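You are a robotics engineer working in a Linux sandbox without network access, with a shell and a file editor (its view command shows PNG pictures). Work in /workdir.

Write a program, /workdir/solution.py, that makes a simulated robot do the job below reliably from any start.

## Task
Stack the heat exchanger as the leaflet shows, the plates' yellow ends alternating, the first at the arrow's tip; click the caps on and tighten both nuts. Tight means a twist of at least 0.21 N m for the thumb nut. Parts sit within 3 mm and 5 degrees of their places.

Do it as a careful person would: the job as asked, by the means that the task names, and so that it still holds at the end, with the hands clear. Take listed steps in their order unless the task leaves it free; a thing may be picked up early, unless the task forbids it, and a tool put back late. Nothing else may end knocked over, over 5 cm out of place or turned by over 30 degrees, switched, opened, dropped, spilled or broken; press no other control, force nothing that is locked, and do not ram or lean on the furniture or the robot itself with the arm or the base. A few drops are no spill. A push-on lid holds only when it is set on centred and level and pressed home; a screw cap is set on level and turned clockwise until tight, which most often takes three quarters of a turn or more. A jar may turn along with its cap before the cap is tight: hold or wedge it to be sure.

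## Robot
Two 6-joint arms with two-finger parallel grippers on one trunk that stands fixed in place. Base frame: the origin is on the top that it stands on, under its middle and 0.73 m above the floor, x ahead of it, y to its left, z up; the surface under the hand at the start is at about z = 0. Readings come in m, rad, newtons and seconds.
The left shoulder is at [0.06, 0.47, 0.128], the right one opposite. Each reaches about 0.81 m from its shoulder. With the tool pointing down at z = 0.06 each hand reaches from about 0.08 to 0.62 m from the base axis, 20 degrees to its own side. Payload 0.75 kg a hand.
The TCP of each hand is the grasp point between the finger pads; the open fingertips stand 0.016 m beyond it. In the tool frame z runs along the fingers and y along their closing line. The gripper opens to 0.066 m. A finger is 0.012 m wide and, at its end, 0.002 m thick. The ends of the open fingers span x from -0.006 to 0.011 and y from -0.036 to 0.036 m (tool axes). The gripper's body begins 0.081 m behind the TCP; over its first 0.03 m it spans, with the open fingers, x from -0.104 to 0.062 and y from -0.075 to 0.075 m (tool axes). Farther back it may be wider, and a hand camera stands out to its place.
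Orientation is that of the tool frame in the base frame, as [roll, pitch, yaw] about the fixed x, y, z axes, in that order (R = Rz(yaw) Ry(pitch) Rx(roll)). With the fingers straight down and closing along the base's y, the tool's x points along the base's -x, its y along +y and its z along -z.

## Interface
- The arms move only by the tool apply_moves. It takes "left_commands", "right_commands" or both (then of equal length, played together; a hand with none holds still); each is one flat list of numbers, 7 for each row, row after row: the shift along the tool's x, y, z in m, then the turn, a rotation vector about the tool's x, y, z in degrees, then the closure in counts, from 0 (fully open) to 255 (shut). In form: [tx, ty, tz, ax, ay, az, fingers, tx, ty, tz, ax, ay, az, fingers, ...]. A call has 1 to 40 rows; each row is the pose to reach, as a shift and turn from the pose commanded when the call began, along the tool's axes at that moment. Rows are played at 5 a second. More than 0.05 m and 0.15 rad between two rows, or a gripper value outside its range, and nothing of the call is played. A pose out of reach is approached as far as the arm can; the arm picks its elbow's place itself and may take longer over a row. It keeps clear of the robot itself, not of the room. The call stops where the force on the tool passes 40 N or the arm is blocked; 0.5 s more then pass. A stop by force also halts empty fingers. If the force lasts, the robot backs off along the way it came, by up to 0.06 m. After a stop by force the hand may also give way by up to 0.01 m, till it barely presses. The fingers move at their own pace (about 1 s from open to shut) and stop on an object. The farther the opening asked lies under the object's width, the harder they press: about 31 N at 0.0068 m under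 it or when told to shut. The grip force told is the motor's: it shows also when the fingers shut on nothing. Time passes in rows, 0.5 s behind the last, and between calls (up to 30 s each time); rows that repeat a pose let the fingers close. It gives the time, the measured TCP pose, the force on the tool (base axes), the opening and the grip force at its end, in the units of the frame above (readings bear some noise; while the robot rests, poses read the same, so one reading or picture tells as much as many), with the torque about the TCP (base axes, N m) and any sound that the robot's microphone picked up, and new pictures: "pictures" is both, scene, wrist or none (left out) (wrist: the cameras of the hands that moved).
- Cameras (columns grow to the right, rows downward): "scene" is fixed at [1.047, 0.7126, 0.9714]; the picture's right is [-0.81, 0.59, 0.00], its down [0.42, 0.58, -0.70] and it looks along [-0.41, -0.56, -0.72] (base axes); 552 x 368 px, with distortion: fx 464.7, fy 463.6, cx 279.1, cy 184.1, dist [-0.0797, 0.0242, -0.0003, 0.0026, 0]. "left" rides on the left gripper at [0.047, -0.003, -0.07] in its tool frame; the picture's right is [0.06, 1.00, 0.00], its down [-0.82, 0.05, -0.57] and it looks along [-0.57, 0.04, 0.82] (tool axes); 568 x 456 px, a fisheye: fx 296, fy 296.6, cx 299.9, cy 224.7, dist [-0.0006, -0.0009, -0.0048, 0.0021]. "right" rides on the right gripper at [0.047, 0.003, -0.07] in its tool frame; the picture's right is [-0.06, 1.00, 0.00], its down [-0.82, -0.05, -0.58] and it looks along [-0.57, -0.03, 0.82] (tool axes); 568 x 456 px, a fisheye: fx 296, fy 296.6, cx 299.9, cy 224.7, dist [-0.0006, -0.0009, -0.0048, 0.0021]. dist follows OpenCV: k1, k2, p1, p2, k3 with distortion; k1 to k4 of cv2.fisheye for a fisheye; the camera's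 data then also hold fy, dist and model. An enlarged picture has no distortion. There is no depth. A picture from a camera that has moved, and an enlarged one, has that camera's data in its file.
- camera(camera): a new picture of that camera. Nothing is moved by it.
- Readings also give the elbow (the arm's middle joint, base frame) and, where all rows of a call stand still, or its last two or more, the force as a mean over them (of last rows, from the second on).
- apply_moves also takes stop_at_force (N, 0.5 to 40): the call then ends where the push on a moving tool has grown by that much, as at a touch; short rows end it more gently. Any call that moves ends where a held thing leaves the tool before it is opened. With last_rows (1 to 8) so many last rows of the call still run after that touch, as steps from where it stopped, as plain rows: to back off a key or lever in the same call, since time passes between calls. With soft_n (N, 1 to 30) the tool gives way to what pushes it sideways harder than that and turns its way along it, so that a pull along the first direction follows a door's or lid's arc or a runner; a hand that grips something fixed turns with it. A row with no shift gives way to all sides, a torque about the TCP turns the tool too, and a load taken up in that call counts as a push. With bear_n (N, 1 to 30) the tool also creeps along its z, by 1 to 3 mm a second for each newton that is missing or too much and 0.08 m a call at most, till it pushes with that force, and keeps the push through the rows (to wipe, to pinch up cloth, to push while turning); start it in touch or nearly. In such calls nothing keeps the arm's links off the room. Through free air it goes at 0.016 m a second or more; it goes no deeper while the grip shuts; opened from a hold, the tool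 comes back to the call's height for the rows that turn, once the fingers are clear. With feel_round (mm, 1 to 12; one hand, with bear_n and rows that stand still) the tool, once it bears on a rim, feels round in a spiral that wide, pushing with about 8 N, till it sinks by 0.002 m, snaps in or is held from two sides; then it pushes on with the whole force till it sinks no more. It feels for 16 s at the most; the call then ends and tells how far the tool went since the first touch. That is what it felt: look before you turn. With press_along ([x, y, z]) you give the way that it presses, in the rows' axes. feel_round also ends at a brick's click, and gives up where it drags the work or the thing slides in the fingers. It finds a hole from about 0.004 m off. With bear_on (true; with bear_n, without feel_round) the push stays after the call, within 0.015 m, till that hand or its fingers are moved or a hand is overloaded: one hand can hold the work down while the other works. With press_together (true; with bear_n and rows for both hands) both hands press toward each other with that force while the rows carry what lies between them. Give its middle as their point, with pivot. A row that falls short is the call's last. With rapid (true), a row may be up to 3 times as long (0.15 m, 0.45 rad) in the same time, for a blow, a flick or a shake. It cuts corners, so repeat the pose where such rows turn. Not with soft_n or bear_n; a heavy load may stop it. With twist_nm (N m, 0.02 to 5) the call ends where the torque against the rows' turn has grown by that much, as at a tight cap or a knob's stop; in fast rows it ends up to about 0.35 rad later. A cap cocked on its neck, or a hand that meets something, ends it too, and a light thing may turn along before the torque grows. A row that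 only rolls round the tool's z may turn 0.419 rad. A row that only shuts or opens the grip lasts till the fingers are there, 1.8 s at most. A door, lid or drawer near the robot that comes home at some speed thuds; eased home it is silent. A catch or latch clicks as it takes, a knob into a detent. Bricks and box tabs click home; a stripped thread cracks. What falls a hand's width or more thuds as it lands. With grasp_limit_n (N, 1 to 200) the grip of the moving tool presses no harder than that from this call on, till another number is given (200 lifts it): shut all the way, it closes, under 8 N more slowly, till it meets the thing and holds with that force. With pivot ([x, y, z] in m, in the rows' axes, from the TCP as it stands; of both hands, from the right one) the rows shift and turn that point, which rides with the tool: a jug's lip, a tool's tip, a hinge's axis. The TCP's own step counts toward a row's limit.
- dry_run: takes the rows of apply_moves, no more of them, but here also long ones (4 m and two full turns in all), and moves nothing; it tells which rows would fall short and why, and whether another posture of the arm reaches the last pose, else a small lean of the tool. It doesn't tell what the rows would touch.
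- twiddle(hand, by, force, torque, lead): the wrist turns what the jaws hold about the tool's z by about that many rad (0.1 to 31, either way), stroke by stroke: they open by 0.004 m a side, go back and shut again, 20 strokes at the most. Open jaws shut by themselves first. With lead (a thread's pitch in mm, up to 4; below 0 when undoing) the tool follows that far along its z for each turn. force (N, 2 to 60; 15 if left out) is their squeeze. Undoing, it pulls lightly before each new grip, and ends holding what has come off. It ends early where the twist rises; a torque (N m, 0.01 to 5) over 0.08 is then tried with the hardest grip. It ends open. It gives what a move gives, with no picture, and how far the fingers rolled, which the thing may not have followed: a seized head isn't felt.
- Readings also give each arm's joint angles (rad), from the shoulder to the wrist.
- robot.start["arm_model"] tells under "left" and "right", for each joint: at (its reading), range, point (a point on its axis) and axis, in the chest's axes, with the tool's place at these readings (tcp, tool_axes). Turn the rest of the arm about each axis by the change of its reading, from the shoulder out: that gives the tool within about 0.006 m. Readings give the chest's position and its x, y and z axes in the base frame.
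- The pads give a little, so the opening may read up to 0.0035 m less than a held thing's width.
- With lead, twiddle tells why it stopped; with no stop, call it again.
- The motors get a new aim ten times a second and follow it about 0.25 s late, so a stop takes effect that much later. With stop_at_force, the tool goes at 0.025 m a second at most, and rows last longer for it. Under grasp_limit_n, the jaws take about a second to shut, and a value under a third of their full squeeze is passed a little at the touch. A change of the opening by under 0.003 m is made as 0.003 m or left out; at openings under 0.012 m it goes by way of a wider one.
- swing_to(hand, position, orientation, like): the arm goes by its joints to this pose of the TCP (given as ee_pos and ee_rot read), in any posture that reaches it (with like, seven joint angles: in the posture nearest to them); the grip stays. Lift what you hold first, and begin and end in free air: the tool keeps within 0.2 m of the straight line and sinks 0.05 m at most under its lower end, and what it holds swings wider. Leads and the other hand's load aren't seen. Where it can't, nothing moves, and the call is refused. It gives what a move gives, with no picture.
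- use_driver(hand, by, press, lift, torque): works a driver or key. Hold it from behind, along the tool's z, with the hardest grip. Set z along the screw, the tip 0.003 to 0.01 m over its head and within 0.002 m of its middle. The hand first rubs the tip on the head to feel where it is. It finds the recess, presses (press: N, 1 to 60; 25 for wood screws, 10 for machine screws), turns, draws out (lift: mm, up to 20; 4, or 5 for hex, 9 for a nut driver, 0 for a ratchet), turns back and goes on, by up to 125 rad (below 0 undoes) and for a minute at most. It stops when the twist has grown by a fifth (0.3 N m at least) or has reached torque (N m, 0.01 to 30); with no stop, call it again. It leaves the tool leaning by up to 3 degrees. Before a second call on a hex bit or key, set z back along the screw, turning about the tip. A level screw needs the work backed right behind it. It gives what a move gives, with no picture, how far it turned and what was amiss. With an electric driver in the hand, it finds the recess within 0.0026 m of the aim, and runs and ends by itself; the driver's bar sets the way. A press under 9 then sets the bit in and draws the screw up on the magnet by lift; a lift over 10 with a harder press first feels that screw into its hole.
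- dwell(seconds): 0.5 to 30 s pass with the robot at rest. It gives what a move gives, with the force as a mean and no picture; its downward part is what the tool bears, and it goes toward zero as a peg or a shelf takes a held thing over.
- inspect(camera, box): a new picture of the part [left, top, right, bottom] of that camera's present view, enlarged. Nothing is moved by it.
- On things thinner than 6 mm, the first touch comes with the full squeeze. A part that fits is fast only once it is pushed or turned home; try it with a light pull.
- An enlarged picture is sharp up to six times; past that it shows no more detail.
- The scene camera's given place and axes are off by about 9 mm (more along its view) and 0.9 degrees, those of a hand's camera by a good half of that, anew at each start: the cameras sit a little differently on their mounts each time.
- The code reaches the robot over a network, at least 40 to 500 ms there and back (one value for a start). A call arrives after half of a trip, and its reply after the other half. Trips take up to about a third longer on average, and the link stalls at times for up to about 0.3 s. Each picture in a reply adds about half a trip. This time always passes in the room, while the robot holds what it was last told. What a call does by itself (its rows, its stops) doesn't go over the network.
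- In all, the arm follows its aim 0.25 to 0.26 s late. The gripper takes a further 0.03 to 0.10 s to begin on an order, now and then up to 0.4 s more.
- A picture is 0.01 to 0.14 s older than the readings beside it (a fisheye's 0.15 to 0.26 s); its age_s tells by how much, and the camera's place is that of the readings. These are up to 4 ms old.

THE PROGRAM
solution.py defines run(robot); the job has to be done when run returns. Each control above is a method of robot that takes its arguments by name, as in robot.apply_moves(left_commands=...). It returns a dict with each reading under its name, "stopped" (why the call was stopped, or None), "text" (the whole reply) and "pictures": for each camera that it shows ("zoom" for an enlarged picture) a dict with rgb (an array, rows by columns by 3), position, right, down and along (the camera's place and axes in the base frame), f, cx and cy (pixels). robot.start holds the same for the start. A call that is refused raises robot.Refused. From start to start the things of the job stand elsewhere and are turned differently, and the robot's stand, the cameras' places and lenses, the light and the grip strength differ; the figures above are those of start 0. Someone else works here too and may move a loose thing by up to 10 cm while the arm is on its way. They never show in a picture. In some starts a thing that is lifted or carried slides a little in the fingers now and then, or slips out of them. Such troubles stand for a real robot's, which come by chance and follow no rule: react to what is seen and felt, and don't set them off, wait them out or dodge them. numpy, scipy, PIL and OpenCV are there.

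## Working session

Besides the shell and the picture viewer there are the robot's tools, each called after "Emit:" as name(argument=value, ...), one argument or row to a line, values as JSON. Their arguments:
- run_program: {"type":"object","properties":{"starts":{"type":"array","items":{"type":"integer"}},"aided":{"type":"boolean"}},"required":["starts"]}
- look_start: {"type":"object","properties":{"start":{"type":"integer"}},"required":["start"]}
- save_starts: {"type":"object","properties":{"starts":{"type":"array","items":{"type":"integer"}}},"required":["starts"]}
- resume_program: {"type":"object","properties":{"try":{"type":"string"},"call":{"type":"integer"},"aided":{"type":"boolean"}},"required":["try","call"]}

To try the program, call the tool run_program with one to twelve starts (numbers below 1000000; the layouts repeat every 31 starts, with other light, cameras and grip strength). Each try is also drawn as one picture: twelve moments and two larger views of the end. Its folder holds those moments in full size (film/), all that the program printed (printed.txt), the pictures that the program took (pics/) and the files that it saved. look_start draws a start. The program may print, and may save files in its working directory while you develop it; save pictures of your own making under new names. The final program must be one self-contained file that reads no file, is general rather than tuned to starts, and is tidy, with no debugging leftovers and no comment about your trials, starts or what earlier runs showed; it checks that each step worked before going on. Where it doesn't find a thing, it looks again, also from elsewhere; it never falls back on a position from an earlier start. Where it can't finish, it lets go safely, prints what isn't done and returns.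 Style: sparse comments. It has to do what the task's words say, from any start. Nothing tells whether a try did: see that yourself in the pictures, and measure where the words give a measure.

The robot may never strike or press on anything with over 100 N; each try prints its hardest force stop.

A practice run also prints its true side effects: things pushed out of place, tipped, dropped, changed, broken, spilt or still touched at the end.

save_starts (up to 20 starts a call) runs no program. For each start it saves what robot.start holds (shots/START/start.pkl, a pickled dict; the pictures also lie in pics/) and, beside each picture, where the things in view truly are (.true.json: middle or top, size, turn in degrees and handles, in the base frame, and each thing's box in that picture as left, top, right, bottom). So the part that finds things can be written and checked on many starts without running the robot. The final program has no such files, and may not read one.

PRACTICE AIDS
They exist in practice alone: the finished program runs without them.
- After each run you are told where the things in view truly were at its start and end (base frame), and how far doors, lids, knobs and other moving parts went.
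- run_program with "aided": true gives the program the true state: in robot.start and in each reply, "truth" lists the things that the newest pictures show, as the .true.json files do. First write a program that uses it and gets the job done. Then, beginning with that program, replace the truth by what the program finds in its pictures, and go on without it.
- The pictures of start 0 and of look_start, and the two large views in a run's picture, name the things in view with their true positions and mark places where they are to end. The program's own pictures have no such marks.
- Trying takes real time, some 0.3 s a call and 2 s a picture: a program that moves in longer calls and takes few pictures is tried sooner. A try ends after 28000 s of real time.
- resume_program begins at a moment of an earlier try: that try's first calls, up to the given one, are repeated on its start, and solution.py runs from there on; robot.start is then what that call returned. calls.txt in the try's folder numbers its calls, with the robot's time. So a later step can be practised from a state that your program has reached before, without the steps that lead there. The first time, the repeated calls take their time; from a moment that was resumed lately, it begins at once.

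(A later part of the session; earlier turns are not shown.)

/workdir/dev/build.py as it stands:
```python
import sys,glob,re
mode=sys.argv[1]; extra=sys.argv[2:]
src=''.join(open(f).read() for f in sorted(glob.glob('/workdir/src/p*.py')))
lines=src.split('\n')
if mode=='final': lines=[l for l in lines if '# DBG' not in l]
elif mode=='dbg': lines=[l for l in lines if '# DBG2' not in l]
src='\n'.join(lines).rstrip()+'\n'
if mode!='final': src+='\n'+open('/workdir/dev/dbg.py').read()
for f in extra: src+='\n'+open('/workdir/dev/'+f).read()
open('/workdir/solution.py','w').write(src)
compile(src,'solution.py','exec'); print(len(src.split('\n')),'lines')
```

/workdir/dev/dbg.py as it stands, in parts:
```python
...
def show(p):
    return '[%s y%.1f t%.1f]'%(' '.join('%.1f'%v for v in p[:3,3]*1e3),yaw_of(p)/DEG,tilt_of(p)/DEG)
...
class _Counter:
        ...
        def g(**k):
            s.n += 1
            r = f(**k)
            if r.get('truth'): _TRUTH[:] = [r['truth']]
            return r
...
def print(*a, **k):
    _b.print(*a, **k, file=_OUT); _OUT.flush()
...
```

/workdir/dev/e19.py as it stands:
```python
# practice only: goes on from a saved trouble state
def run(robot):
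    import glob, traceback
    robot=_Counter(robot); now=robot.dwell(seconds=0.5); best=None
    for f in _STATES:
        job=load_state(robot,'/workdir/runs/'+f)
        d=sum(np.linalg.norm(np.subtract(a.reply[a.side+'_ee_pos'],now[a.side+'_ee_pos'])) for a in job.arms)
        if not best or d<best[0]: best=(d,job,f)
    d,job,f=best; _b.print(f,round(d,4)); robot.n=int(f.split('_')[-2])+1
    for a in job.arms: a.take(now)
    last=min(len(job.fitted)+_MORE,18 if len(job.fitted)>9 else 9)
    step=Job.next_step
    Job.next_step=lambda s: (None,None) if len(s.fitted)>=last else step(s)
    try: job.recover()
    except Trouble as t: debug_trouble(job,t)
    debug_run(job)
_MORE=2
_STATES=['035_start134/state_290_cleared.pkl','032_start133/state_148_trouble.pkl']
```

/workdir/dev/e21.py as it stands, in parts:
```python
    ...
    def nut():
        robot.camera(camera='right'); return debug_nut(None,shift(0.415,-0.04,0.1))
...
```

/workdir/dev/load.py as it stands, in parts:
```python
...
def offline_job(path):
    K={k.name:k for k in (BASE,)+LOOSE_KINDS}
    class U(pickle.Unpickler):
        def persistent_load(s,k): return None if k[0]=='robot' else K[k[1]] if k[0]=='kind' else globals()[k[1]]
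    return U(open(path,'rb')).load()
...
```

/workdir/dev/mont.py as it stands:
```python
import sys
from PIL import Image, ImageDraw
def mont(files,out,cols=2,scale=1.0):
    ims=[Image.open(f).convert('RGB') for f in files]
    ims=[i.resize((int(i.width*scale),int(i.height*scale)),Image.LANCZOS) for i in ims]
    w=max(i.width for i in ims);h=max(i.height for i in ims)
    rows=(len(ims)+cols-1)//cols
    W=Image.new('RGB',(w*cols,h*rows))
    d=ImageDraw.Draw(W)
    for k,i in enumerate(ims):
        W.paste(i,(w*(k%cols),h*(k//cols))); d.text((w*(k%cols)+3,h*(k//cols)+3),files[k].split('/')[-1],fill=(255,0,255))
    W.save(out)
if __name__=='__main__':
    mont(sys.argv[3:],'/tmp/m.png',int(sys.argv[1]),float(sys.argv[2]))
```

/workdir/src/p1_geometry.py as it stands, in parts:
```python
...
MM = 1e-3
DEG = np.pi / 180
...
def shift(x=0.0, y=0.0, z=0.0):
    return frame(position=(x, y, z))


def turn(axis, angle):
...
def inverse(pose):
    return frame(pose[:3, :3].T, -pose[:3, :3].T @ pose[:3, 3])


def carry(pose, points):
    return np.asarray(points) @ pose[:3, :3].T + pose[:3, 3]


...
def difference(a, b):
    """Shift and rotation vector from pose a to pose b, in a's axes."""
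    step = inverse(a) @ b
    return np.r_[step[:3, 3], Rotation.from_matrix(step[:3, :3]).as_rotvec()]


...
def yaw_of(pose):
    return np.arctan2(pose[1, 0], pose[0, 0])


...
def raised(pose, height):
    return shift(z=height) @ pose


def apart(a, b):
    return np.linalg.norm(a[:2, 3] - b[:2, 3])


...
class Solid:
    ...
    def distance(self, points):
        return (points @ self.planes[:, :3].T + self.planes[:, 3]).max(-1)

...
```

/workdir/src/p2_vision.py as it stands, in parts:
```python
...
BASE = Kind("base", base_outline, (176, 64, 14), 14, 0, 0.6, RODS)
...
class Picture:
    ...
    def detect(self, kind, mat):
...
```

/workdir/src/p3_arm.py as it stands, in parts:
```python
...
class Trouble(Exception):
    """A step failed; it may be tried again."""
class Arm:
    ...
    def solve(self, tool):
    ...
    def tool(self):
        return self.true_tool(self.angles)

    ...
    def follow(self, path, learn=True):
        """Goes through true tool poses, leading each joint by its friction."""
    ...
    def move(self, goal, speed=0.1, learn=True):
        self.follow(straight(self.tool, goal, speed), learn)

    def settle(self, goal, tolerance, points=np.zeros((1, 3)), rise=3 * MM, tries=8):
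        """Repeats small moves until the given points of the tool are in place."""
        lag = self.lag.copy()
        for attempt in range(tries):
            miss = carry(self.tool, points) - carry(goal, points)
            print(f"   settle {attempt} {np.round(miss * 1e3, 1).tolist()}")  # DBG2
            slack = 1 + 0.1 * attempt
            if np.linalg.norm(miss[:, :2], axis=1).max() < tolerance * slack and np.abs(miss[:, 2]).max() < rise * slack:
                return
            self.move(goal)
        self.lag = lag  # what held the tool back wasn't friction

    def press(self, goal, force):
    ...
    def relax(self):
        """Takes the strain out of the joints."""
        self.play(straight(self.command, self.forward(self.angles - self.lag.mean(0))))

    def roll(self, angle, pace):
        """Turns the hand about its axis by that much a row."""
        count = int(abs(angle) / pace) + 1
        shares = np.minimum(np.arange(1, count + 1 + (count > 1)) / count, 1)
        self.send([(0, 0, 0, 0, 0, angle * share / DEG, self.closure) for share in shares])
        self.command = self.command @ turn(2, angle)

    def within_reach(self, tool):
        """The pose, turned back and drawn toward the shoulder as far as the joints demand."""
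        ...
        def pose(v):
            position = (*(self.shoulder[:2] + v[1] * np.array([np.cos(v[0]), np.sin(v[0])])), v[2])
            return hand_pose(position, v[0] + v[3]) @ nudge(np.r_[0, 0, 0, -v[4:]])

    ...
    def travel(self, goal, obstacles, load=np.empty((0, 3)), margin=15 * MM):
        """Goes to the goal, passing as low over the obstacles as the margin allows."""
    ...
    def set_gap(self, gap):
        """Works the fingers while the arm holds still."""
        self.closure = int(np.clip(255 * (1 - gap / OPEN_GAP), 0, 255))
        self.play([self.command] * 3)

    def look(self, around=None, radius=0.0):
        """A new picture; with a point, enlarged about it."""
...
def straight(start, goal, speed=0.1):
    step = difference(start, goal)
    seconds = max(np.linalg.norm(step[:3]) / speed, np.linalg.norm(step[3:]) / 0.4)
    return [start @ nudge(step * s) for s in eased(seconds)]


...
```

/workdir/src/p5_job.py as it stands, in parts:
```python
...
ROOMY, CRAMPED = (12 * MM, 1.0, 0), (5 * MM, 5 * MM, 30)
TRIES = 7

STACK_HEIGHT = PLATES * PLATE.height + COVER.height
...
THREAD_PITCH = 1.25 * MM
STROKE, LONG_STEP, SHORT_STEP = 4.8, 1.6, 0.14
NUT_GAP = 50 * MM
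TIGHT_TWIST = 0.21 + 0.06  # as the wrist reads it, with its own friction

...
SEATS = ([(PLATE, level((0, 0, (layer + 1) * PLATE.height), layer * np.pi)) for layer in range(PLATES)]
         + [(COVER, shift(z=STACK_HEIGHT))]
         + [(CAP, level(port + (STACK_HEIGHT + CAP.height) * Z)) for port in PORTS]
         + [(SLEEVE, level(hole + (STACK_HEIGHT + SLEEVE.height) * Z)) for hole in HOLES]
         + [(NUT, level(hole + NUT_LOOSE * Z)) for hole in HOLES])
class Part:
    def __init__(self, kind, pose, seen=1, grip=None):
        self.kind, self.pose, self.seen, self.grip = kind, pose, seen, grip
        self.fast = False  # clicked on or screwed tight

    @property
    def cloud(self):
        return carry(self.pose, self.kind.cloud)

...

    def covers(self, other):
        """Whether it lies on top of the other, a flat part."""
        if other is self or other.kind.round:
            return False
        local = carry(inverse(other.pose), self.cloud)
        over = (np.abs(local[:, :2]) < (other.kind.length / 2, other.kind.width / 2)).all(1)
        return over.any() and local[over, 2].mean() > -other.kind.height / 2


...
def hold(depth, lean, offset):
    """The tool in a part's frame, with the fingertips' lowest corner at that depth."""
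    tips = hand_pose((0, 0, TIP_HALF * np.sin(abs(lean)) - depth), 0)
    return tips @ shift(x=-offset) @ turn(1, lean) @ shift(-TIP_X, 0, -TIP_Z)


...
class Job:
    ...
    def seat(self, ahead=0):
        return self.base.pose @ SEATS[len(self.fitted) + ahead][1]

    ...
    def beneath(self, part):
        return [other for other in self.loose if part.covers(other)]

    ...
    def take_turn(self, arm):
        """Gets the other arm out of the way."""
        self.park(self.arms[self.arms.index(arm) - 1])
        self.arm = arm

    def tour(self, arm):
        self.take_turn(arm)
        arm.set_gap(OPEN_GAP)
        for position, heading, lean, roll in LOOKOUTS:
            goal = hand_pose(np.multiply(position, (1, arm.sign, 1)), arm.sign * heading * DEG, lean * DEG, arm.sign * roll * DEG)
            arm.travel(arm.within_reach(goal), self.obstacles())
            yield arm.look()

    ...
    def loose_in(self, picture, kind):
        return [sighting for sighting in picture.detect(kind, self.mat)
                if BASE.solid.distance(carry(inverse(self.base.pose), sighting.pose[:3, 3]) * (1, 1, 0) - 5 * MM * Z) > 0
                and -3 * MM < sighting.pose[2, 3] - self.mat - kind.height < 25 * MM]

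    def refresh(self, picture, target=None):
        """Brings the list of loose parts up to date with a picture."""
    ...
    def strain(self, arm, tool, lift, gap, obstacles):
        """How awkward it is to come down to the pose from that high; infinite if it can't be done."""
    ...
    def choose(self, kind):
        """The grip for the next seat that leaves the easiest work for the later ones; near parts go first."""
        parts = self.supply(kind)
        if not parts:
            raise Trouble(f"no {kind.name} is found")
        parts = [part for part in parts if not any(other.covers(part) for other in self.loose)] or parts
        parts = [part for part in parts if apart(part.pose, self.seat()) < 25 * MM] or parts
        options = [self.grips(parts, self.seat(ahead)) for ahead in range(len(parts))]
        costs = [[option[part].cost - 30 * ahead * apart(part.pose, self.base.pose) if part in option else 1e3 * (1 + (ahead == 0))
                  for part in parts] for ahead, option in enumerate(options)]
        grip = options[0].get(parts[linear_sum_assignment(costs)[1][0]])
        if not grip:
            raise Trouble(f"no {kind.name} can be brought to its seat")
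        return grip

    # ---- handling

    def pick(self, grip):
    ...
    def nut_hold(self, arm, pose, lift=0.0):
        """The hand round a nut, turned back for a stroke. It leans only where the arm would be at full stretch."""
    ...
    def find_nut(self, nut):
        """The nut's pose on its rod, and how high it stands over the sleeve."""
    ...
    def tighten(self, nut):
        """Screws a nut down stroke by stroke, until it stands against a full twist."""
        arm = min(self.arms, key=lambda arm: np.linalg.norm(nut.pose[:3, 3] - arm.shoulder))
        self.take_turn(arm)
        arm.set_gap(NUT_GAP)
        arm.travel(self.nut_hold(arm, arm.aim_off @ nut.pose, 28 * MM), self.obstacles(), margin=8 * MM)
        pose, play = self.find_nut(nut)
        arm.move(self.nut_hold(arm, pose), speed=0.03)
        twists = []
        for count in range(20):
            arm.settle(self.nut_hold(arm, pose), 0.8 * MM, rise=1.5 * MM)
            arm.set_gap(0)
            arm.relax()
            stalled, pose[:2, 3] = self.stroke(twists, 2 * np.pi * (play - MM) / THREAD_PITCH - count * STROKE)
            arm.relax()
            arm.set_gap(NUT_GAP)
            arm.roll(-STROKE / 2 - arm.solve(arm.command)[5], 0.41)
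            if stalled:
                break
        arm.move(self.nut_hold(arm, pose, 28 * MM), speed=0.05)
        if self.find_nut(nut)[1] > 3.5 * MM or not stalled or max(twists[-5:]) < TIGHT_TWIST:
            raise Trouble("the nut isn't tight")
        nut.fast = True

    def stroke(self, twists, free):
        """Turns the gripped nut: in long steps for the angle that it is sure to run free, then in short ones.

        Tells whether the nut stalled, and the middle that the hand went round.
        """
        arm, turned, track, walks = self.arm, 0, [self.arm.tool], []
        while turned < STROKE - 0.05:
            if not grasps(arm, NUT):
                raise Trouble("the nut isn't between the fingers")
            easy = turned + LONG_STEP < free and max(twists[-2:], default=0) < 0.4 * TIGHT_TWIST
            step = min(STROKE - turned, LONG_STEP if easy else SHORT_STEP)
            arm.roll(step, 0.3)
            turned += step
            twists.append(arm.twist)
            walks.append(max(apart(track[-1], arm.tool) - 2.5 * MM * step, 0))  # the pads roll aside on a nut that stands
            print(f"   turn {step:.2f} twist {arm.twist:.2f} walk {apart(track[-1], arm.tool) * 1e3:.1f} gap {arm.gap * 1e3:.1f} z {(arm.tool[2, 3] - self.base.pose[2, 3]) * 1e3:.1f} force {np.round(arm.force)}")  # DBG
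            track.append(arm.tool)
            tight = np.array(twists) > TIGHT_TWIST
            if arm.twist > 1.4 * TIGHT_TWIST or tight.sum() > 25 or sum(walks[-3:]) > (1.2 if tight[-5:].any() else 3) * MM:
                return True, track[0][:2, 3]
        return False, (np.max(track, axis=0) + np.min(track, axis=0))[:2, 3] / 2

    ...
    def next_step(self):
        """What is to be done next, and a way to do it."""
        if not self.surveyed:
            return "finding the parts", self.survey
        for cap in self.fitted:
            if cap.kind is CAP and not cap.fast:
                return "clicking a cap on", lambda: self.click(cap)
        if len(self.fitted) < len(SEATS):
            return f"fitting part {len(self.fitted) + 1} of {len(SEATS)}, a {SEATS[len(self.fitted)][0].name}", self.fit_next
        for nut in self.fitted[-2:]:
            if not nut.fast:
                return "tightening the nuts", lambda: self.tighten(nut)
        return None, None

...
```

```bash
cd /workdir && rm -rf src_bak3 && cp -r src src_bak3 && python3 - <<'E'
def edit(p,*pairs):
    s=open(p).read()
    for a,b in pairs:
        assert s.count(a)==1,(s.count(a),a)
        s=s.replace(a,b)
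    open(p,'w').write(s)
edit('src/p3_arm.py',('''                return
            self.move(goal)
        self.lag = lag''','''                return
            if self.force[2] > 25:
                break
            self.move(goal)
        self.lag = lag'''))
edit('src/p5_job.py',
('''TRIES = 7
''','''DRAG = 25 * MM
TRIES = 7
'''),
('''NUT_GAP = 50 * MM
''','''REGRIP = 0.09  # a third of the knurl's pitch
NUT_GAP = 50 * MM
'''),
('''        self.fast = False  # clicked on or screwed tight
''','''        self.fast = False  # clicked on or screwed tight
        self.tries = 0
'''),
('''    def covers(self, other):
        """Whether it lies on top of the other, a flat part."""
        if other is self or other.kind.round:
            return False
        local = carry(inverse(other.pose), self.cloud)
        over = (np.abs(local[:, :2]) < (other.kind.length / 2, other.kind.width / 2)).all(1)
        return over.any() and local[over, 2].mean() > -other.kind.height / 2
''','''    def room(self, points):
        """How far points lie from it sideways."""
        return self.kind.solid.distance(carry(inverse(self.pose), points) * (1, 1, 0) - self.kind.height / 2 * Z)

    def covers(self, other):
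        """Whether it lies on top of the other, a flat part."""
        if other is self or other.kind.round:
            return False
        over = self.cloud[other.room(self.cloud) < -1.5 * MM]
        return bool((carry(inverse(other.pose), over)[:, 2] > 2 * MM).any())
'''),
('''        return [sighting for sighting in picture.detect(kind, self.mat)
                if BASE.solid.distance(carry(inverse(self.base.pose), sighting.pose[:3, 3]) * (1, 1, 0) - 5 * MM * Z) > 0
                and -3 * MM < sighting.pose[2, 3] - self.mat - kind.height < 25 * MM]
''','''        return [sighting for sighting in picture.detect(kind, self.mat)
                if self.base.room(sighting.pose[:3, 3]) > 0 and -3 * MM < sighting.pose[2, 3] - self.mat - kind.height < 25 * MM]
'''),
('''        parts = [part for part in parts if apart(part.pose, self.seat()) < 25 * MM] or parts
''','''        parts = [part for part in parts if self.base.room(part.cloud).min() < 20 * MM][:1] or parts
'''),
('''        if not grip:
            raise Trouble(f"no {kind.name} can be brought to its seat")
        return grip

    # ---- handling
''','''        if not grip and not kind.round:
            self.drag(min(parts, key=lambda part: (part.tries, part.room(self.obstacles(without=[part])).min())))
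        if not grip:
            raise Trouble(f"no {kind.name} can be brought to its seat")
        return grip

    # ---- handling

    def drag(self, part):
        """Slides a flat part that the fingers can't get round toward the open, with their tips on its middle."""
        obstacles = self.obstacles(without=[part] + self.beneath(part))
        spins = [turn(2, angle * DEG) for angle in range(0, 360, 15)]

        def crowding(way):
            rooms = np.array([part.room(obstacles - share * way) for share in (0.5, 1)])
            return (np.maximum(20 * MM - rooms, 0) ** 2).sum() + 1e-3 * way[0]

        def effort(choice):
            arm, spin, lean = choice
            tools = [shift(*part.pose[:3, 3] + share * way) @ spin @ hold(0, lean, 0) for share in (0, 1)]
            return sum(self.strain(arm, tool, 25 * MM, 0, obstacles) for tool in tools) + lean / DEG

        part.tries += 1
        way = min((DRAG * spin[:3, 0] for spin in spins), key=crowding)
        arm, spin, lean = choice = min(itertools.product(self.arms, spins, np.arange(0, 44, 8) * DEG), key=effort)
        print(f"drag {part.kind.name} {show(part.pose)} by {np.round(way * 1e3)} {arm.side} heading {yaw_of(spin) / DEG:.0f} lean {lean / DEG:.0f} effort {effort(choice):.0f}")  # DBG
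        if np.isinf(effort(choice)) or self.base.room(part.pose[:3, 3]) < 0:
            return
        touch = spin @ hold(0, lean, 0)
        self.take_turn(arm)
        arm.set_gap(0)
        arm.travel(arm.within_reach(raised(shift(*part.pose[:3, 3]) @ touch, 25 * MM)), self.obstacles())
        self.refresh(arm.look(), part)
        if part not in self.loose:
            return
        goal = shift(*part.pose[:3, 3]) @ touch
        arm.move(raised(goal, 3 * MM), speed=0.04)
        arm.move(raised(goal, -3 * MM), speed=0.02, learn=False)
        print(f"   touching {arm.force} {np.round(difference(goal, arm.tool) * 1e3, 1)}")  # DBG
        arm.follow(straight(raised(goal, -3 * MM), shift(*way) @ raised(goal, -3 * MM), 0.015), learn=False)
        print(f"   dragged {arm.force} {np.round((arm.tool[:3, 3] - goal[:3, 3]) * 1e3, 1)}")  # DBG
        self.loose.remove(part)
        arm.move(raised(arm.tool, 25 * MM), speed=0.05)
'''),
('''        self.take_turn(arm)
        arm.set_gap(NUT_GAP)
        arm.travel(self.nut_hold''','''        nut.tries += 1
        self.take_turn(arm)
        arm.set_gap(NUT_GAP)
        arm.travel(self.nut_hold'''),
('''        twists = []
        for count in range(20):
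            arm.settle(self.nut_hold(arm, pose), 0.8 * MM, rise=1.5 * MM)
            arm.set_gap(0)
            arm.relax()
            stalled, pose[:2, 3] = self.stroke(twists, 2 * np.pi * (play - MM) / THREAD_PITCH - count * STROKE)
            arm.relax()
            arm.set_gap(NUT_GAP)
            arm.roll(-STROKE / 2 - arm.solve(arm.command)[5], 0.41)
            if stalled:
                break
        arm.move(self.nut_hold(arm, pose, 28 * MM), speed=0.05)
        if self.find_nut(nut)[1] > 3.5 * MM or not stalled or max(twists[-5:]) < TIGHT_TWIST:
''','''        twists, stalls = [], 0
        for count in range(24):
            arm.settle(self.nut_hold(arm, pose) @ turn(2, -stalls * REGRIP), 0.8 * MM, rise=1.5 * MM)
            arm.set_gap(0)
            arm.relax()
            free = 2 * np.pi * (play - MM) / THREAD_PITCH - count * STROKE
            stalled, pose[:2, 3] = self.stroke(twists, free, 2 if stalls else 1)
            stalls += stalled
            arm.relax()
            arm.set_gap(NUT_GAP)
            arm.roll(-STROKE / 2 - stalls * REGRIP - arm.solve(arm.command)[5], 0.41)
            if stalled and (max(twists[-30:]) > 1.15 * TIGHT_TWIST or stalls > 3):
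                break
        arm.move(self.nut_hold(arm, pose, 28 * MM), speed=0.05)
        if self.find_nut(nut)[1] > 3.5 * MM or not stalled or max(twists[-30:]) < TIGHT_TWIST:
'''),
('''    def stroke(self, twists, free):''','''    def stroke(self, twists, free, fineness):'''),
('''LONG_STEP if easy else SHORT_STEP)''','''LONG_STEP if easy else SHORT_STEP / fineness)'''),
('''            if arm.twist > 1.4 * TIGHT_TWIST or tight.sum() > 25 or sum(walks[-3:]) > (1.2 if tight[-5:].any() else 3) * MM:
''','''            slipping = sum(walks[-3 * fineness:]) > (1.2 if tight[-5 * fineness:].any() else 3) * MM
            if slipping or arm.twist > 1.4 * TIGHT_TWIST or tight.sum() > 25:
'''),
('''        for nut in self.fitted[-2:]:
            if not nut.fast:
''','''        for nut in sorted(self.fitted[-2:], key=lambda nut: nut.tries):
            if not nut.fast:
'''),
)
E
for s in 137 142 143; do grep -n -E "DROP|TROUBLE|new |Not done" runs/041_start$s/out.txt | cut -c1-170 | tail -32; echo; done
```

```text
38:DROP plate 0 row 27 at [416.2 36.2 131.1 y-89.9 t172.1]: [0.415, 0.03, 0.028] tilt 0
39:TROUBLE call 67 t=205 pic 26 step 0 left at [416.2 36.2 131.1 y-89.9 t172.1]: let fall
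48:DROP plate 1 row 32 at [390.5 -69.1 141.4 y-162.9 t166.1]: [0.385, -0.07, 0.024] tilt 22
49:TROUBLE call 86 t=259 pic 30 step 1 right at [390.5 -69.1 141.4 y-162.9 t166.1]: let fall
52:   new plate [385.7 -69.6 26.4 y177.6 t23.2] s0.82
82:DROP plate 2 row 2 at [547.2 -74.0 105.2 y89.9 t148.9]: [0.385, -0.071, 0.024] tilt 22; [0.568, -0.062, 0.023] tilt 0
83:TROUBLE call 130 t=356 pic 41 step 2 right at [547.2 -74.0 105.2 y89.9 t148.9]: let fall
86:   new plate [569.1 -62.2 25.7 y-90.3 t0.8] s0.99
87:   new sleeve [596.8 99.8 38.5 y0.0 t0.1] s0.70
117:DROP plate 3 row 3 at [398.1 -201.1 73.1 y-15.4 t160.8]: [0.385, -0.072, 0.024] tilt 21; [0.414, -0.212, 0.023] tilt 0
118:TROUBLE call 173 t=446 pic 52 step 3 right at [398.1 -201.1 73.1 y-15.4 t160.8]: let fall
120:   new plate [414.0 -211.2 25.2 y-1.1 t0.3] s0.99
176:DROP plate 5 row 22 at [415.6 9.6 133.9 y89.6 t160.4]: [0.385, -0.073, 0.023] tilt 20
177:TROUBLE call 245 t=601 pic 69 step 5 right at [415.6 9.6 133.9 y89.6 t160.4]: let fall
207:DROP plate 6 row 22 at [417.1 10.7 130.8 y89.9 t160.3]: [0.385, -0.074, 0.023] tilt 20
208:TROUBLE call 288 t=688 pic 81 step 6 right at [417.1 10.7 130.8 y89.9 t160.3]: let fall
238:DROP plate 7 row 3 at [425.2 416.7 60.2 y20.8 t171.5]: [0.385, -0.074, 0.023] tilt 20; [0.42, 0.434, 0.023] tilt 0
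239:TROUBLE call 332 t=777 pic 93 step 7 left at [425.2 416.7 60.2 y20.8 t171.5]: let fall
242:   new plate [420.7 435.7 25.4 y-174.7 t0.4] s1.00
250:TROUBLE call 344 t=802 pic 96 step 7 left at [417.0 435.1 48.0 y5.2 t172.0]: the left arm was stopped in row 4 (left hand): the held thing left the tool; the commande
253:   new plate [420.8 459.2 25.4 y-173.3 t0.5] s1.00
257:TROUBLE call 356 t=823 pic 98 step 7 left at [414.9 434.5 74.3 y5.2 t172.5]: the plate is no longer where it was
285:TROUBLE call 388 t=886 pic 106 step 8 left at [415.9 36.7 104.2 y-90.7 t171.8]: no plate can be brought to its seat
288:TROUBLE call 391 t=890 pic 107 step 8 left at [415.8 36.9 153.6 y-90.7 t171.5]: no plate can be brought to its seat
291:TROUBLE call 394 t=896 pic 108 step 8 left at [416.0 36.6 179.6 y-90.5 t171.5]: no plate can be brought to its seat
294:TROUBLE call 397 t=901 pic 109 step 8 left at [415.8 36.3 182.0 y-90.6 t171.5]: no plate can be brought to its seat
297:TROUBLE call 400 t=906 pic 110 step 8 left at [415.3 36.2 178.8 y-90.5 t171.5]: no plate can be brought to its seat
301:TROUBLE call 403 t=911 pic 111 step 8 left at [415.8 35.8 181.0 y-90.5 t171.4]: no plate can be brought to its seat
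304:TROUBLE call 406 t=917 pic 112 step 8 left at [415.3 35.5 179.5 y-90.5 t171.4]: no plate can be brought to its seat
307:TROUBLE call 409 t=922 pic 113 step 8 left at [414.6 36.0 185.1 y-90.6 t171.4]: no plate can be brought to its seat
309:Not done: fitting part 9 of 18, a plate, and all after it, as no plate can be brought to its seat.

40:DROP plate 0 row 6 at [423.3 175.8 143.2 y-169.9 t171.8]: [0.414, 0.191, 0.023] tilt 0
41:TROUBLE call 66 t=185 pic 26 step 0 left at [423.3 175.8 143.2 y-169.9 t171.8]: let fall
44:   new plate [416.2 192.4 23.8 y-178.9 t1.0] s0.81
73:DROP plate 1 row 25 at [398.2 -76.3 140.9 y-127.3 t169.1]: [0.369, -0.112, 0.027] tilt 12
74:TROUBLE call 110 t=279 pic 37 step 1 right at [398.2 -76.3 140.9 y-127.3 t169.1]: let fall
76:   new plate [371.5 -110.9 26.9 y-112.6 t11.8] s0.85
109:DROP plate 2 row 16 at [417.9 -1.2 124.6 y89.7 t149.0]: [0.369, -0.112, 0.028] tilt 4; [0.476, 0.025, 0.018] tilt 9
110:TROUBLE call 156 t=371 pic 48 step 2 right at [417.9 -1.2 124.6 y89.7 t149.0]: let fall
158:   new plate [479.2 26.1 19.2 y-89.3 t9.4] s0.86
164:TROUBLE call 215 t=538 pic 73 step 2 right at [417.6 10.0 144.8 y89.9 t160.0]: the plate isn't seen in the fingers
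168:TROUBLE call 228 t=564 pic 76 step 2 right at [365.0 -128.7 85.5 y67.4 t156.8]: the plate is no longer where it was
253:DROP plate 3 row 13 at [440.5 -62.8 143.4 y110.2 t160.5]: [0.355, -0.003, 0.018] tilt 9; [0.442, -0.104, 0.025] tilt 4; [0.476, 0.025, 0.018] tilt 9
254:TROUBLE call 314 t=777 pic 108 step 3 right at [440.5 -62.8 143.4 y110.2 t160.5]: let fall
256:   new plate [444.4 -103.2 26.0 y159.5 t3.4] s0.78
334:DROP plate 4 row 13 at [439.6 116.1 144.3 y-109.9 t172.1]: [0.355, -0.003, 0.018] tilt 9; [0.469, 0.194, 0.023] tilt 0; [0.476, 0.025, 0.018] tilt 9
335:TROUBLE call 408 t=1010 pic 142 step 4 left at [439.6 116.1 144.3 y-109.9 t172.1]: let fall
345:   new plate [471.5 195.5 24.4 y-177.6 t0.0] s0.77
410:DROP plate 5 row 29 at [450.6 -186.0 90.0 y-148.7 t160.5]: [0.355, -0.003, 0.018] tilt 9; [0.432, -0.22, 0.023] tilt 0; [0.476, 0.025, 0.018] tilt 9
411:TROUBLE call 505 t=1251 pic 176 step 5 right at [450.6 -186.0 90.0 y-148.7 t160.5]: let fall
414:   new plate [435.0 -219.6 24.2 y-131.7 t0.6] s0.99
503:TROUBLE call 619 t=1512 pic 215 step 7 left at [418.0 37.6 94.0 y-89.8 t172.3]: no plate can be brought to its seat
506:   new plate [356.8 -2.0 18.9 y-90.3 t9.8] s0.92
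508:TROUBLE call 622 t=1516 pic 216 step 7 left at [419.0 37.1 143.5 y-89.9 t172.5]: no plate can be brought to its seat
513:TROUBLE call 625 t=1522 pic 217 step 7 left at [414.9 40.8 175.0 y-89.9 t172.7]: no plate can be brought to its seat
518:TROUBLE call 628 t=1527 pic 218 step 7 left at [414.1 40.7 178.5 y-90.0 t172.6]: no plate can be brought to its seat
523:TROUBLE call 631 t=1533 pic 219 step 7 left at [413.4 40.9 185.7 y-90.0 t172.4]: no plate can be brought to its seat
528:TROUBLE call 634 t=1538 pic 220 step 7 left at [413.0 41.5 181.0 y-90.0 t172.6]: no plate can be brought to its seat
533:TROUBLE call 637 t=1544 pic 221 step 7 left at [412.3 41.7 176.0 y-89.9 t172.8]: no plate can be brought to its seat
538:TROUBLE call 640 t=1549 pic 222 step 7 left at [412.0 42.0 181.0 y-90.0 t172.8]: no plate can be brought to its seat
540:Not done: fitting part 8 of 18, a plate, and all after it, as no plate can be brought to its seat.

38:DROP plate 0 row 7 at [429.6 163.5 145.2 y-165.5 t172.4]: [0.416, 0.187, 0.023] tilt 0
39:TROUBLE call 66 t=177 pic 26 step 0 left at [429.6 163.5 145.2 y-165.5 t172.4]: let fall
42:   new plate [422.5 185.2 24.2 y-177.5 t1.1] s0.90
116:DROP plate 3 row 25 at [422.2 -111.3 131.0 y-132.7 t167.7]: [0.407, -0.145, 0.02] tilt 11
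117:TROUBLE call 163 t=360 pic 51 step 3 right at [422.2 -111.3 131.0 y-132.7 t167.7]: let fall
119:   new plate [411.7 -148.2 21.0 y-113.7 t11.9] s0.98
153:DROP plate 4 row 6 at [454.6 240.8 138.1 y-145.7 t172.2]: [0.439, 0.301, 0.027] tilt 6
154:TROUBLE call 211 t=445 pic 61 step 4 left at [454.6 240.8 138.1 y-145.7 t172.2]: let fall
157:   new plate [446.3 299.4 29.0 y-163.8 t6.0] s0.87
185:DROP plate 5 row 14 at [431.1 75.5 145.8 y-105.6 t172.0]: [0.463, 0.064, 0.031] tilt 39
186:TROUBLE call 248 t=506 pic 71 step 5 left at [431.1 75.5 145.8 y-105.6 t172.0]: let fall
307:   new plate [476.5 62.1 22.6 y89.5 t15.9] s0.90
308:TROUBLE call 410 t=868 pic 132 step 8 left at [460.5 120.3 169.6 y90.3 t168.1]: no plate can be brought to its seat
313:TROUBLE call 413 t=872 pic 133 step 8 left at [460.1 120.1 177.1 y90.1 t168.1]: no plate can be brought to its seat
318:TROUBLE call 416 t=876 pic 134 step 8 left at [460.0 120.3 180.3 y90.2 t168.2]: no plate can be brought to its seat
323:TROUBLE call 419 t=881 pic 135 step 8 left at [460.5 120.4 180.6 y90.2 t168.1]: no plate can be brought to its seat
328:TROUBLE call 422 t=885 pic 136 step 8 left at [460.5 120.4 182.1 y90.1 t168.1]: no plate can be brought to its seat
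333:TROUBLE call 425 t=889 pic 137 step 8 left at [460.8 120.3 182.8 y90.1 t168.1]: no plate can be brought to its seat
338:TROUBLE call 428 t=894 pic 138 step 8 left at [460.6 120.4 185.2 y90.0 t168.1]: no plate can be brought to its seat
343:TROUBLE call 431 t=898 pic 139 step 8 left at [460.5 120.2 186.3 y90.0 t168.1]: no plate can be brought to its seat
345:Not done: fitting part 9 of 18, a plate, and all after it, as no plate can be brought to its seat.
```

```bash
cd /workdir && ls runs/041_start137/state_{8,9}* runs/041_start142/state_{15,16,21,31,62}* runs/041_start143/state_{24,25,41}* ; cat > dev/off3.py <<'E'
import sys
sys.path.insert(0,'dev')
from load import *
Part.tries=0
class Stop(Exception): pass
def stop(s,a): raise Stop()
Job.take_turn=stop
for f in sys.argv[1:]:
    j=offline_job('runs/'+f);kind=SEATS[len(j.fitted)][0];print(f,len(j.fitted));t=time.time()
    try: g=j.choose(kind);print('  ->',show(g.part.pose),g.arm.side,round(g.cost),round(g.opening*1e3))
    except (Trouble,Stop) as e: print('  ',repr(e))
    print('  ',round(time.time()-t,1),'s')
E
python3 dev/off3.py 041_start137/$(basename runs/041_start137/state_9?_cleared.pkl) 041_start142/state_622_trouble.pkl 041_start142/state_215_trouble.pkl 041_start143/state_410_trouble.pkl 041_start141/state_441_cleared.pkl 041_start141/state_55_done.pkl
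```

```text
runs/041_start137/state_86_trouble.pkl
runs/041_start137/state_90_cleared.pkl
runs/041_start142/state_156_trouble.pkl
runs/041_start142/state_160_cleared.pkl
runs/041_start142/state_215_trouble.pkl
runs/041_start142/state_314_trouble.pkl
runs/041_start142/state_318_cleared.pkl
runs/041_start142/state_622_cleared.pkl
runs/041_start142/state_622_trouble.pkl
runs/041_start142/state_625_cleared.pkl
runs/041_start142/state_625_trouble.pkl
runs/041_start142/state_628_cleared.pkl
runs/041_start142/state_628_trouble.pkl
runs/041_start143/state_248_trouble.pkl
runs/041_start143/state_252_cleared.pkl
runs/041_start143/state_410_trouble.pkl
runs/041_start143/state_413_cleared.pkl
runs/041_start143/state_413_trouble.pkl
runs/041_start143/state_416_cleared.pkl
runs/041_start143/state_416_trouble.pkl
runs/041_start143/state_419_cleared.pkl
runs/041_start143/state_419_trouble.pkl
041_start137/state_90_cleared.pkl 1
drag plate [385.7 -69.6 26.4 y177.6 t23.2] by [ -0. -25.   0.] right heading 45 lean 0 effort 0
   Stop()
   0.5 s
041_start142/state_622_trouble.pkl 7
drag plate [478.8 26.5 18.7 y-89.3 t9.4] by [25.  0.  0.] left heading 90 lean 16 effort 54
   Stop()
   0.6 s
041_start142/state_215_trouble.pkl 2
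drag plate [479.2 26.1 19.2 y-89.3 t9.4] by [25.  0.  0.] left heading 90 lean 24 effort 54
   Stop()
   0.4 s
041_start143/state_410_trouble.pkl 8
drag plate [476.5 62.1 22.6 y89.5 t15.9] by [25.  0.  0.] left heading 75 lean 24 effort 41
   Stop()
   0.6 s
041_start141/state_441_cleared.pkl 7
  -> [410.5 -304.4 23.6 y179.1 t0.7] right 40 66
   0.6 s
041_start141/state_55_done.pkl 0
  -> [418.7 182.4 23.7 y178.9 t0.0] left 35 66
   7.6 s
```

```bash
cd /workdir && sed -i "s#^_STATES=.*#_STATES=['041_start137/state_86_trouble.pkl','041_start142/state_156_trouble.pkl','041_start143/state_410_trouble.pkl']#; s#^_MORE=.*#_MORE=2\nPart.tries=0#" dev/e19.py && python3 dev/build.py all e19.py
```

```text
1642 lines
```

Emit:
resume_program(
  try="041_start137",
  call=86,
  aided=true,
)

```text
start 137: the program ran to its end; ended at 514 s after 102 calls; force stops 0; side effects: none; picture: runs/045_start137/film.png
truly, at the start (base frame, m): chevron plate middle [0.415, -0.13, 0.023], turned 180.0 degrees; chevron plate middle [0.415, -0.213, 0.023], turned 180.0 degrees; chevron plate middle [0.415, -0.296, 0.023], turned 0.0 degrees; chevron plate middle [0.415, -0.379, 0.023], turned 180.0 degrees; chevron plate middle [0.415, 0.19, 0.023], turned 0.0 degrees; chevron plate middle [0.415, 0.273, 0.023], turned 180.0 degrees; chevron plate middle [0.415, 0.356, 0.023], turned 0.0 degrees; chevron plate middle [0.415, 0.439, 0.023], turned 0.0 degrees; chevron plate middle [0.58, -0.07, 0.023], turned 90.0 degrees; cover plate middle [0.58, 0.13, 0.033], turned 90.0 degrees; spacer sleeve middle [0.555, -0.21, 0.025], turned 90.0 degrees; spacer sleeve middle [0.555, -0.265, 0.025], turned 90.0 degrees; thumb nut middle [0.555, -0.325, 0.019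], turned 90.0 degrees; thumb nut middle [0.617, -0.325, 0.019], turned 90.0 degrees; port cap middle [0.55, 0.27, 0.021], turned 90.0 degrees; port cap middle [0.55, 0.325, 0.021], turned 90.0 degrees
truly, at the end (base frame, m): chevron plate middle [0.385, -0.074, 0.023], turned 0.0 degrees; chevron plate middle [0.415, -0.213, 0.023], turned 180.0 degrees; chevron plate middle [0.415, -0.296, 0.023], turned 0.0 degrees; chevron plate middle [0.415, -0.379, 0.023], turned 180.0 degrees; chevron plate middle [0.416, 0.031, 0.028], turned 90.0 degrees; chevron plate middle [0.415, 0.273, 0.023], turned 180.0 degrees; chevron plate middle [0.415, 0.356, 0.023], turned 0.0 degrees; chevron plate middle [0.415, 0.439, 0.023], turned 0.0 degrees; chevron plate middle [0.58, -0.07, 0.023], turned 90.0 degrees; cover plate middle [0.58, 0.13, 0.033], turned 90.0 degrees; spacer sleeve middle [0.555, -0.21, 0.025], turned 90.0 degrees; spacer sleeve middle [0.555, -0.265, 0.025], turned 90.0 degrees; thumb nut middle [0.555, -0.325, 0.019], turned 90.0 degrees; thumb nut middle [0.617, -0.325, 0.019], turned 90.0 degrees; port cap middle [0.55, 0.27, 0.021], turned 90.0 degrees; port cap middle [0.55, 0.325, 0.021], turned 90.0 degrees
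041_start137/state_86_trouble.pkl 0.0024
TROUBLE call 108 t=325 pic 7 step 1 right at [386.9 -91.1 59.5 y-135.2 t179.4]: no plate can be brought to its seat
TROUBLE call 119 t=351 pic 9 step 1 right at [386.4 -94.8 59.0 y-135.2 t179.7]: no plate can be brought to its seat
TROUBLE call 130 t=377 pic 11 step 1 right at [387.4 -95.7 62.6 y-134.8 t179.7]: no plate can be brought to its seat
TROUBLE call 141 t=402 pic 13 step 1 right at [388.7 -95.1 61.6 y-135.2 t180.0]: no plate can be brought to its seat
TROUBLE call 152 t=428 pic 15 step 1 right at [388.8 -95.6 61.9 y-134.8 t179.9]: no plate can be brought to its seat
TROUBLE call 163 t=454 pic 17 step 1 right at [387.6 -95.9 61.5 y-134.7 t179.5]: no plate can be brought to its seat
TROUBLE call 174 t=480 pic 19 step 1 right at [387.8 -94.7 61.4 y-135.1 t179.7]: no plate can be brought to its seat
TROUBLE call 185 t=506 pic 21 step 1 right at [387.6 -94.3 62.1 y-134.9 t179.7]: no plate can be brought to its seat
fitted 1 tight [] t=514 real 187 cpu 43
```

Emit:
resume_program(
  try="041_start142",
  call=156,
  aided=true,
)

```text
start 142: the program ran to its end; ended at 681 s after 133 calls; force stops 0; side effects: none; picture: runs/046_start142/film.png
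truly, at the start (base frame, m): chevron plate middle [0.415, -0.13, 0.023], turned 180.0 degrees; chevron plate middle [0.415, -0.213, 0.023], turned 180.0 degrees; chevron plate middle [0.415, -0.296, 0.023], turned 0.0 degrees; chevron plate middle [0.415, -0.379, 0.023], turned 180.0 degrees; chevron plate middle [0.415, 0.19, 0.023], turned 0.0 degrees; chevron plate middle [0.415, 0.273, 0.023], turned 180.0 degrees; chevron plate middle [0.415, 0.356, 0.023], turned 0.0 degrees; chevron plate middle [0.415, 0.439, 0.023], turned 0.0 degrees; chevron plate middle [0.58, -0.07, 0.023], turned 90.0 degrees; cover plate middle [0.58, 0.13, 0.033], turned 90.0 degrees; spacer sleeve middle [0.555, -0.21, 0.025], turned 90.0 degrees; spacer sleeve middle [0.555, -0.265, 0.025], turned 90.0 degrees; thumb nut middle [0.555, -0.325, 0.019], turned 90.0 degrees; thumb nut middle [0.617, -0.325, 0.019], turned 90.0 degrees; port cap middle [0.55, 0.27, 0.021], turned 90.0 degrees; port cap middle [0.55, 0.325, 0.021], turned 90.0 degrees
truly, at the end (base frame, m): chevron plate middle [0.415, 0.03, 0.04], turned -90.0 degrees; chevron plate middle [0.413, -0.219, 0.023], turned -174.0 degrees; chevron plate middle [0.415, -0.296, 0.023], turned 0.0 degrees; chevron plate middle [0.415, -0.379, 0.023], turned 180.0 degrees; chevron plate middle [0.416, 0.03, 0.028], turned 90.0 degrees; chevron plate middle [0.416, 0.031, 0.032], turned -90.0 degrees; chevron plate middle [0.415, 0.356, 0.023], turned 0.0 degrees; chevron plate middle [0.415, 0.439, 0.023], turned 0.0 degrees; chevron plate middle [0.415, 0.031, 0.036], turned 90.0 degrees; cover plate middle [0.58, 0.13, 0.033], turned 90.0 degrees; spacer sleeve middle [0.555, -0.21, 0.025], turned 90.0 degrees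; spacer sleeve middle [0.555, -0.265, 0.025], turned 90.0 degrees; thumb nut middle [0.555, -0.325, 0.019], turned 90.0 degrees; thumb nut middle [0.617, -0.325, 0.019], turned 90.0 degrees; port cap middle [0.55, 0.27, 0.021], turned 90.0 degrees; port cap middle [0.55, 0.325, 0.021], turned 90.0 degrees
041_start142/state_156_trouble.pkl 0.0025
TROUBLE call 207 t=522 pic 20 step 2 right at [407.9 -22.0 142.1 y84.8 t159.5]: the right arm was stopped in row 15 (right hand): the held thing left the tool; the commanded pose is now the 
TROUBLE call 220 t=555 pic 22 step 2 left at [497.9 36.0 45.4 y-90.1 t156.4]: no plate can be brought to its seat
TROUBLE call 231 t=576 pic 24 step 2 left at [502.8 36.9 47.1 y-89.8 t156.5]: no plate can be brought to its seat
fitted 4 tight [] t=681 real 222 cpu 61
```

```bash
cd /workdir && grep -E "drag|touching|new |TROUBLE|^plate|refresh plate" runs/045_start137/out.txt | cut -c1-150 | head -40; echo; grep -n -E "drag|touching|new |TROUBLE|^plate|placed|gripped" runs/046_start142/out.txt | cut -c1-150; ls runs/045_start137/pics runs/046_start142/pics | grep png | tr '\n' ' '
```

```text
   refresh plate [415.4 -212.1 25.5 y-0.2 t0.0] -> [415.1 -212.6 24.9 y-0.2 t1.3] s0.63 v0.88
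   refresh plate [414.6 -378.4 25.7 y-0.3 t0.0] -> [414.5 -378.1 25.9 y-0.3 t0.9] s0.96 v1.00
   refresh plate [414.5 -378.1 25.9 y-0.3 t0.9] -> [414.9 -378.8 25.8 y-0.3 t0.5] s0.96 v0.96
   refresh plate [415.0 -295.3 25.3 y179.8 t0.0] -> [415.1 -295.4 25.1 y179.8 t0.5] s0.99 v1.00
   refresh plate [415.1 -212.6 24.9 y-0.2 t1.3] -> [415.5 -212.4 25.9 y-0.2 t0.3] s0.93 v0.97
   new plate [386.1 -69.7 27.4 y177.7 t22.2] s0.74
drag plate [386.1 -69.7 27.4 y177.7 t22.2] by [ -0. -25.   0.] right heading 45 lean 0 effort 0
   refresh plate [386.1 -69.7 27.4 y177.7 t22.2] -> [385.3 -69.7 26.3 y177.5 t23.0] s0.96 v0.66
   touching [ 0.7   0.62 12.56] [-0.8 -0.  -1.5  1.6 -3.6  2.5]
   dragged [ 4.26  5.31 -0.78] [ -1.1 -24.1  -6.2]
TROUBLE call 108 t=325 pic 7 step 1 right at [386.9 -91.1 59.5 y-135.2 t179.4]: no plate can be brought to its seat
   new plate [385.8 -72.6 25.5 y179.0 t21.3] s0.99
drag plate [385.8 -72.6 25.5 y179.0 t21.3] by [ -0. -25.   0.] right heading 45 lean 0 effort 0
   refresh plate [385.8 -72.6 25.5 y179.0 t21.3] -> [385.3 -72.9 25.7 y179.0 t20.9] s0.96 v0.67
   touching [-2.19 -1.22  7.08] [-0.6  1.  -2.  -2.4 -3.  -1.2]
   dragged [ 4.19  5.53 -0.42] [ -1.2 -24.2  -4.4]
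TROUBLE call 119 t=351 pic 9 step 1 right at [386.4 -94.8 59.0 y-135.2 t179.7]: no plate can be brought to its seat
   new plate [386.0 -73.6 25.4 y179.7 t20.6] s0.99
drag plate [386.0 -73.6 25.4 y179.7 t20.6] by [ -0. -25.   0.] right heading 45 lean 0 effort 0
   refresh plate [386.0 -73.6 25.4 y179.7 t20.6] -> [385.3 -74.0 25.5 y179.8 t20.5] s0.96 v0.66
   touching [-1.02  0.29 13.65] [-0.1  0.4 -1.6 -2.3 -4.3 -3.8]
   dragged [ 4.25  5.61 -0.49] [ -0.6 -24.3  -3.6]
TROUBLE call 130 t=377 pic 11 step 1 right at [387.4 -95.7 62.6 y-134.8 t179.7]: no plate can be brought to its seat
   new plate [386.0 -73.7 25.3 y179.8 t20.7] s0.99
drag plate [386.0 -73.7 25.3 y179.8 t20.7] by [ -0. -25.   0.] right heading 45 lean 0 effort 0
   refresh plate [386.0 -73.7 25.3 y179.8 t20.7] -> [385.7 -73.9 25.6 y179.8 t20.6] s0.97 v0.66
   touching [-1.3  -1.84  7.85] [-0.2  0.2 -1.4 -4.2 -5.2 -0.8]
   dragged [ 4.23  5.57 -1.01] [  0.6 -23.7  -3.8]
TROUBLE call 141 t=402 pic 13 step 1 right at [388.7 -95.1 61.6 y-135.2 t180.0]: no plate can be brought to its seat
   new plate [386.0 -73.9 25.5 y179.7 t20.5] s0.99
drag plate [386.0 -73.9 25.5 y179.7 t20.5] by [ -0. -25.   0.] right heading 45 lean 0 effort 0
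   refresh plate [386.0 -73.9 25.5 y179.7 t20.5] -> [385.6 -74.0 25.3 y179.7 t20.5] s0.97 v0.66
   touching [-0.91  0.33 13.6 ] [-0.8  1.2 -1.9 -2.3 -3.1 -1. ]
   dragged [ 4.27  5.38 -0.3 ] [  0.  -24.4  -3.8]
TROUBLE call 152 t=428 pic 15 step 1 right at [388.8 -95.6 61.9 y-134.8 t179.9]: no plate can be brought to its seat
   new plate [385.9 -73.7 25.4 y179.7 t20.6] s0.99
drag plate [385.9 -73.7 25.4 y179.7 t20.6] by [ -0. -25.   0.] right heading 45 lean 0 effort 0
   refresh plate [385.9 -73.7 25.4 y179.7 t20.6] -> [385.9 -74.0 25.5 y179.8 t20.5] s0.96 v0.66
   touching [-1.19 -0.93  8.97] [-0.7  0.4 -1.8 -4.3 -3.2  1. ]
   dragged [ 4.49  5.04 -0.81] [ -0.7 -24.4  -4.1]

3:   placed [  -0.2   -0.7   -1.   -56.7   -9.1 3140. ] 0.98
43:   new plate [479.2 25.9 18.8 y-89.2 t9.3] s0.77
44:plate 2: right cost 56 [372.0 -112.0 29.1 y-112.9 t3.3] lean 20 open 66 t=468.8
48:   gripped gap 53.0 force [-0.36  0.08  4.24] off [-0.  -0.9 -0.1  6.9  1.1  0.2]
50:TROUBLE call 207 t=522 pic 20 step 2 right at [407.9 -22.0 142.1 y84.8 t159.5]: the right arm was stopped in row 15 (right hand): the held thing le
52:   new plate [367.3 -199.3 29.1 y-97.2 t0.5] s0.73
54:drag plate [479.5 26.0 19.0 y-89.2 t9.4] by [25.  0.  0.] left heading 90 lean 24 effort 54
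56:   touching [ 2.03 -1.62 10.26] [ 1.9  0.2  0.3  2.2 12.6 -1.4]
57:   dragged [-6.54  3.98  3.55] [21.8 -2.6 -2.2]
58:TROUBLE call 220 t=555 pic 22 step 2 left at [497.9 36.0 45.4 y-90.1 t156.4]: no plate can be brought to its seat
59:   new plate [482.0 26.7 19.1 y-90.0 t8.8] s0.99
61:drag plate [482.0 26.7 19.1 y-90.0 t8.8] by [25.  0.  0.] left heading 90 lean 24 effort 56
63:   touching [-3.4   2.17  3.57] [ 1.  -0.1 -0.5  3.7  4.6 -0.7]
64:   dragged [-6.93  4.74  1.68] [22.5 -0.8 -3.1]
65:TROUBLE call 231 t=576 pic 24 step 2 left at [502.8 36.9 47.1 y-89.8 t156.5]: no plate can be brought to its seat
66:   new plate [491.1 26.4 15.1 y-90.1 t0.5] s0.99
68:plate 2: left cost 90 [491.1 26.4 15.1 y-90.1 t0.5] lean 16 open 59 t=580.8
72:   gripped gap 53.0 force [ 1.17 -0.21  8.15] off [ 0.1 -0.6 -0.6  0.4  1.6  4.3]
86:   placed [-0.9 -0.3 -0.1 -3.7  6.  -3.1] 0.99
88:plate 3: right cost 46 [367.3 -199.3 29.1 y-97.2 t0.5] lean 20 open 66 t=536.6
94:   gripped gap 53.0 force [0.41 0.47 4.98] off [ 0.7 -0.9 -0.4  6.5 -2.4 -0. ]
109:   placed [-0.2  0.3  0.5 -4.6  4.6  0.7] 0.99
111_scene.png 116_right.png 119_right.png 120_right.png 123_right.png 126_right.png 128_right.png 132_right.png 137_scene.png 140_right.png 143_right.png 149_scene.png 152_right.png 155_right.png 161_scene.png 164_right.png 167_right.png 173_scene.png 176_right.png 179_right.png 185_scene.png 188_right.png 191_right.png 197_scene.png 200_right.png 203_right.png 209_scene.png 212_right.png 215_right.png 221_scene.png 185_scene.png 190_right.png 192_right.png 193_right.png 197_right.png 199_right.png 201_right.png 203_right.png 206_right.png 208_right.png 210_right.png 212_right.png 215_right.png 217_right.png 219_right.png 224_left.png 226_left.png 228_left.png 230_left.png 235_right.png 237_right.png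 242_scene.png 246_right.png 250_left.png 256_scene.png 259_left.png 262_left.png 267_scene.png 270_left.png 273_left.png 275_left.png 280_left.png 285_left.png 289_left.png 291_left.png 293_left.png 296_left.png 300_right.png 302_right.png 309_right.png 316_right.png 319_right.png 321_right.png 324_right.png 
```

```bash
cd /workdir && P=runs/045_start137/pics; python3 dev/mont.py 3 0.8 $P/116_right.png $P/128_right.png $P/132_right.png $P/140_right.png $P/143_right.png runs/046_start142/pics/259_left.png
```

```text
(no output)
```

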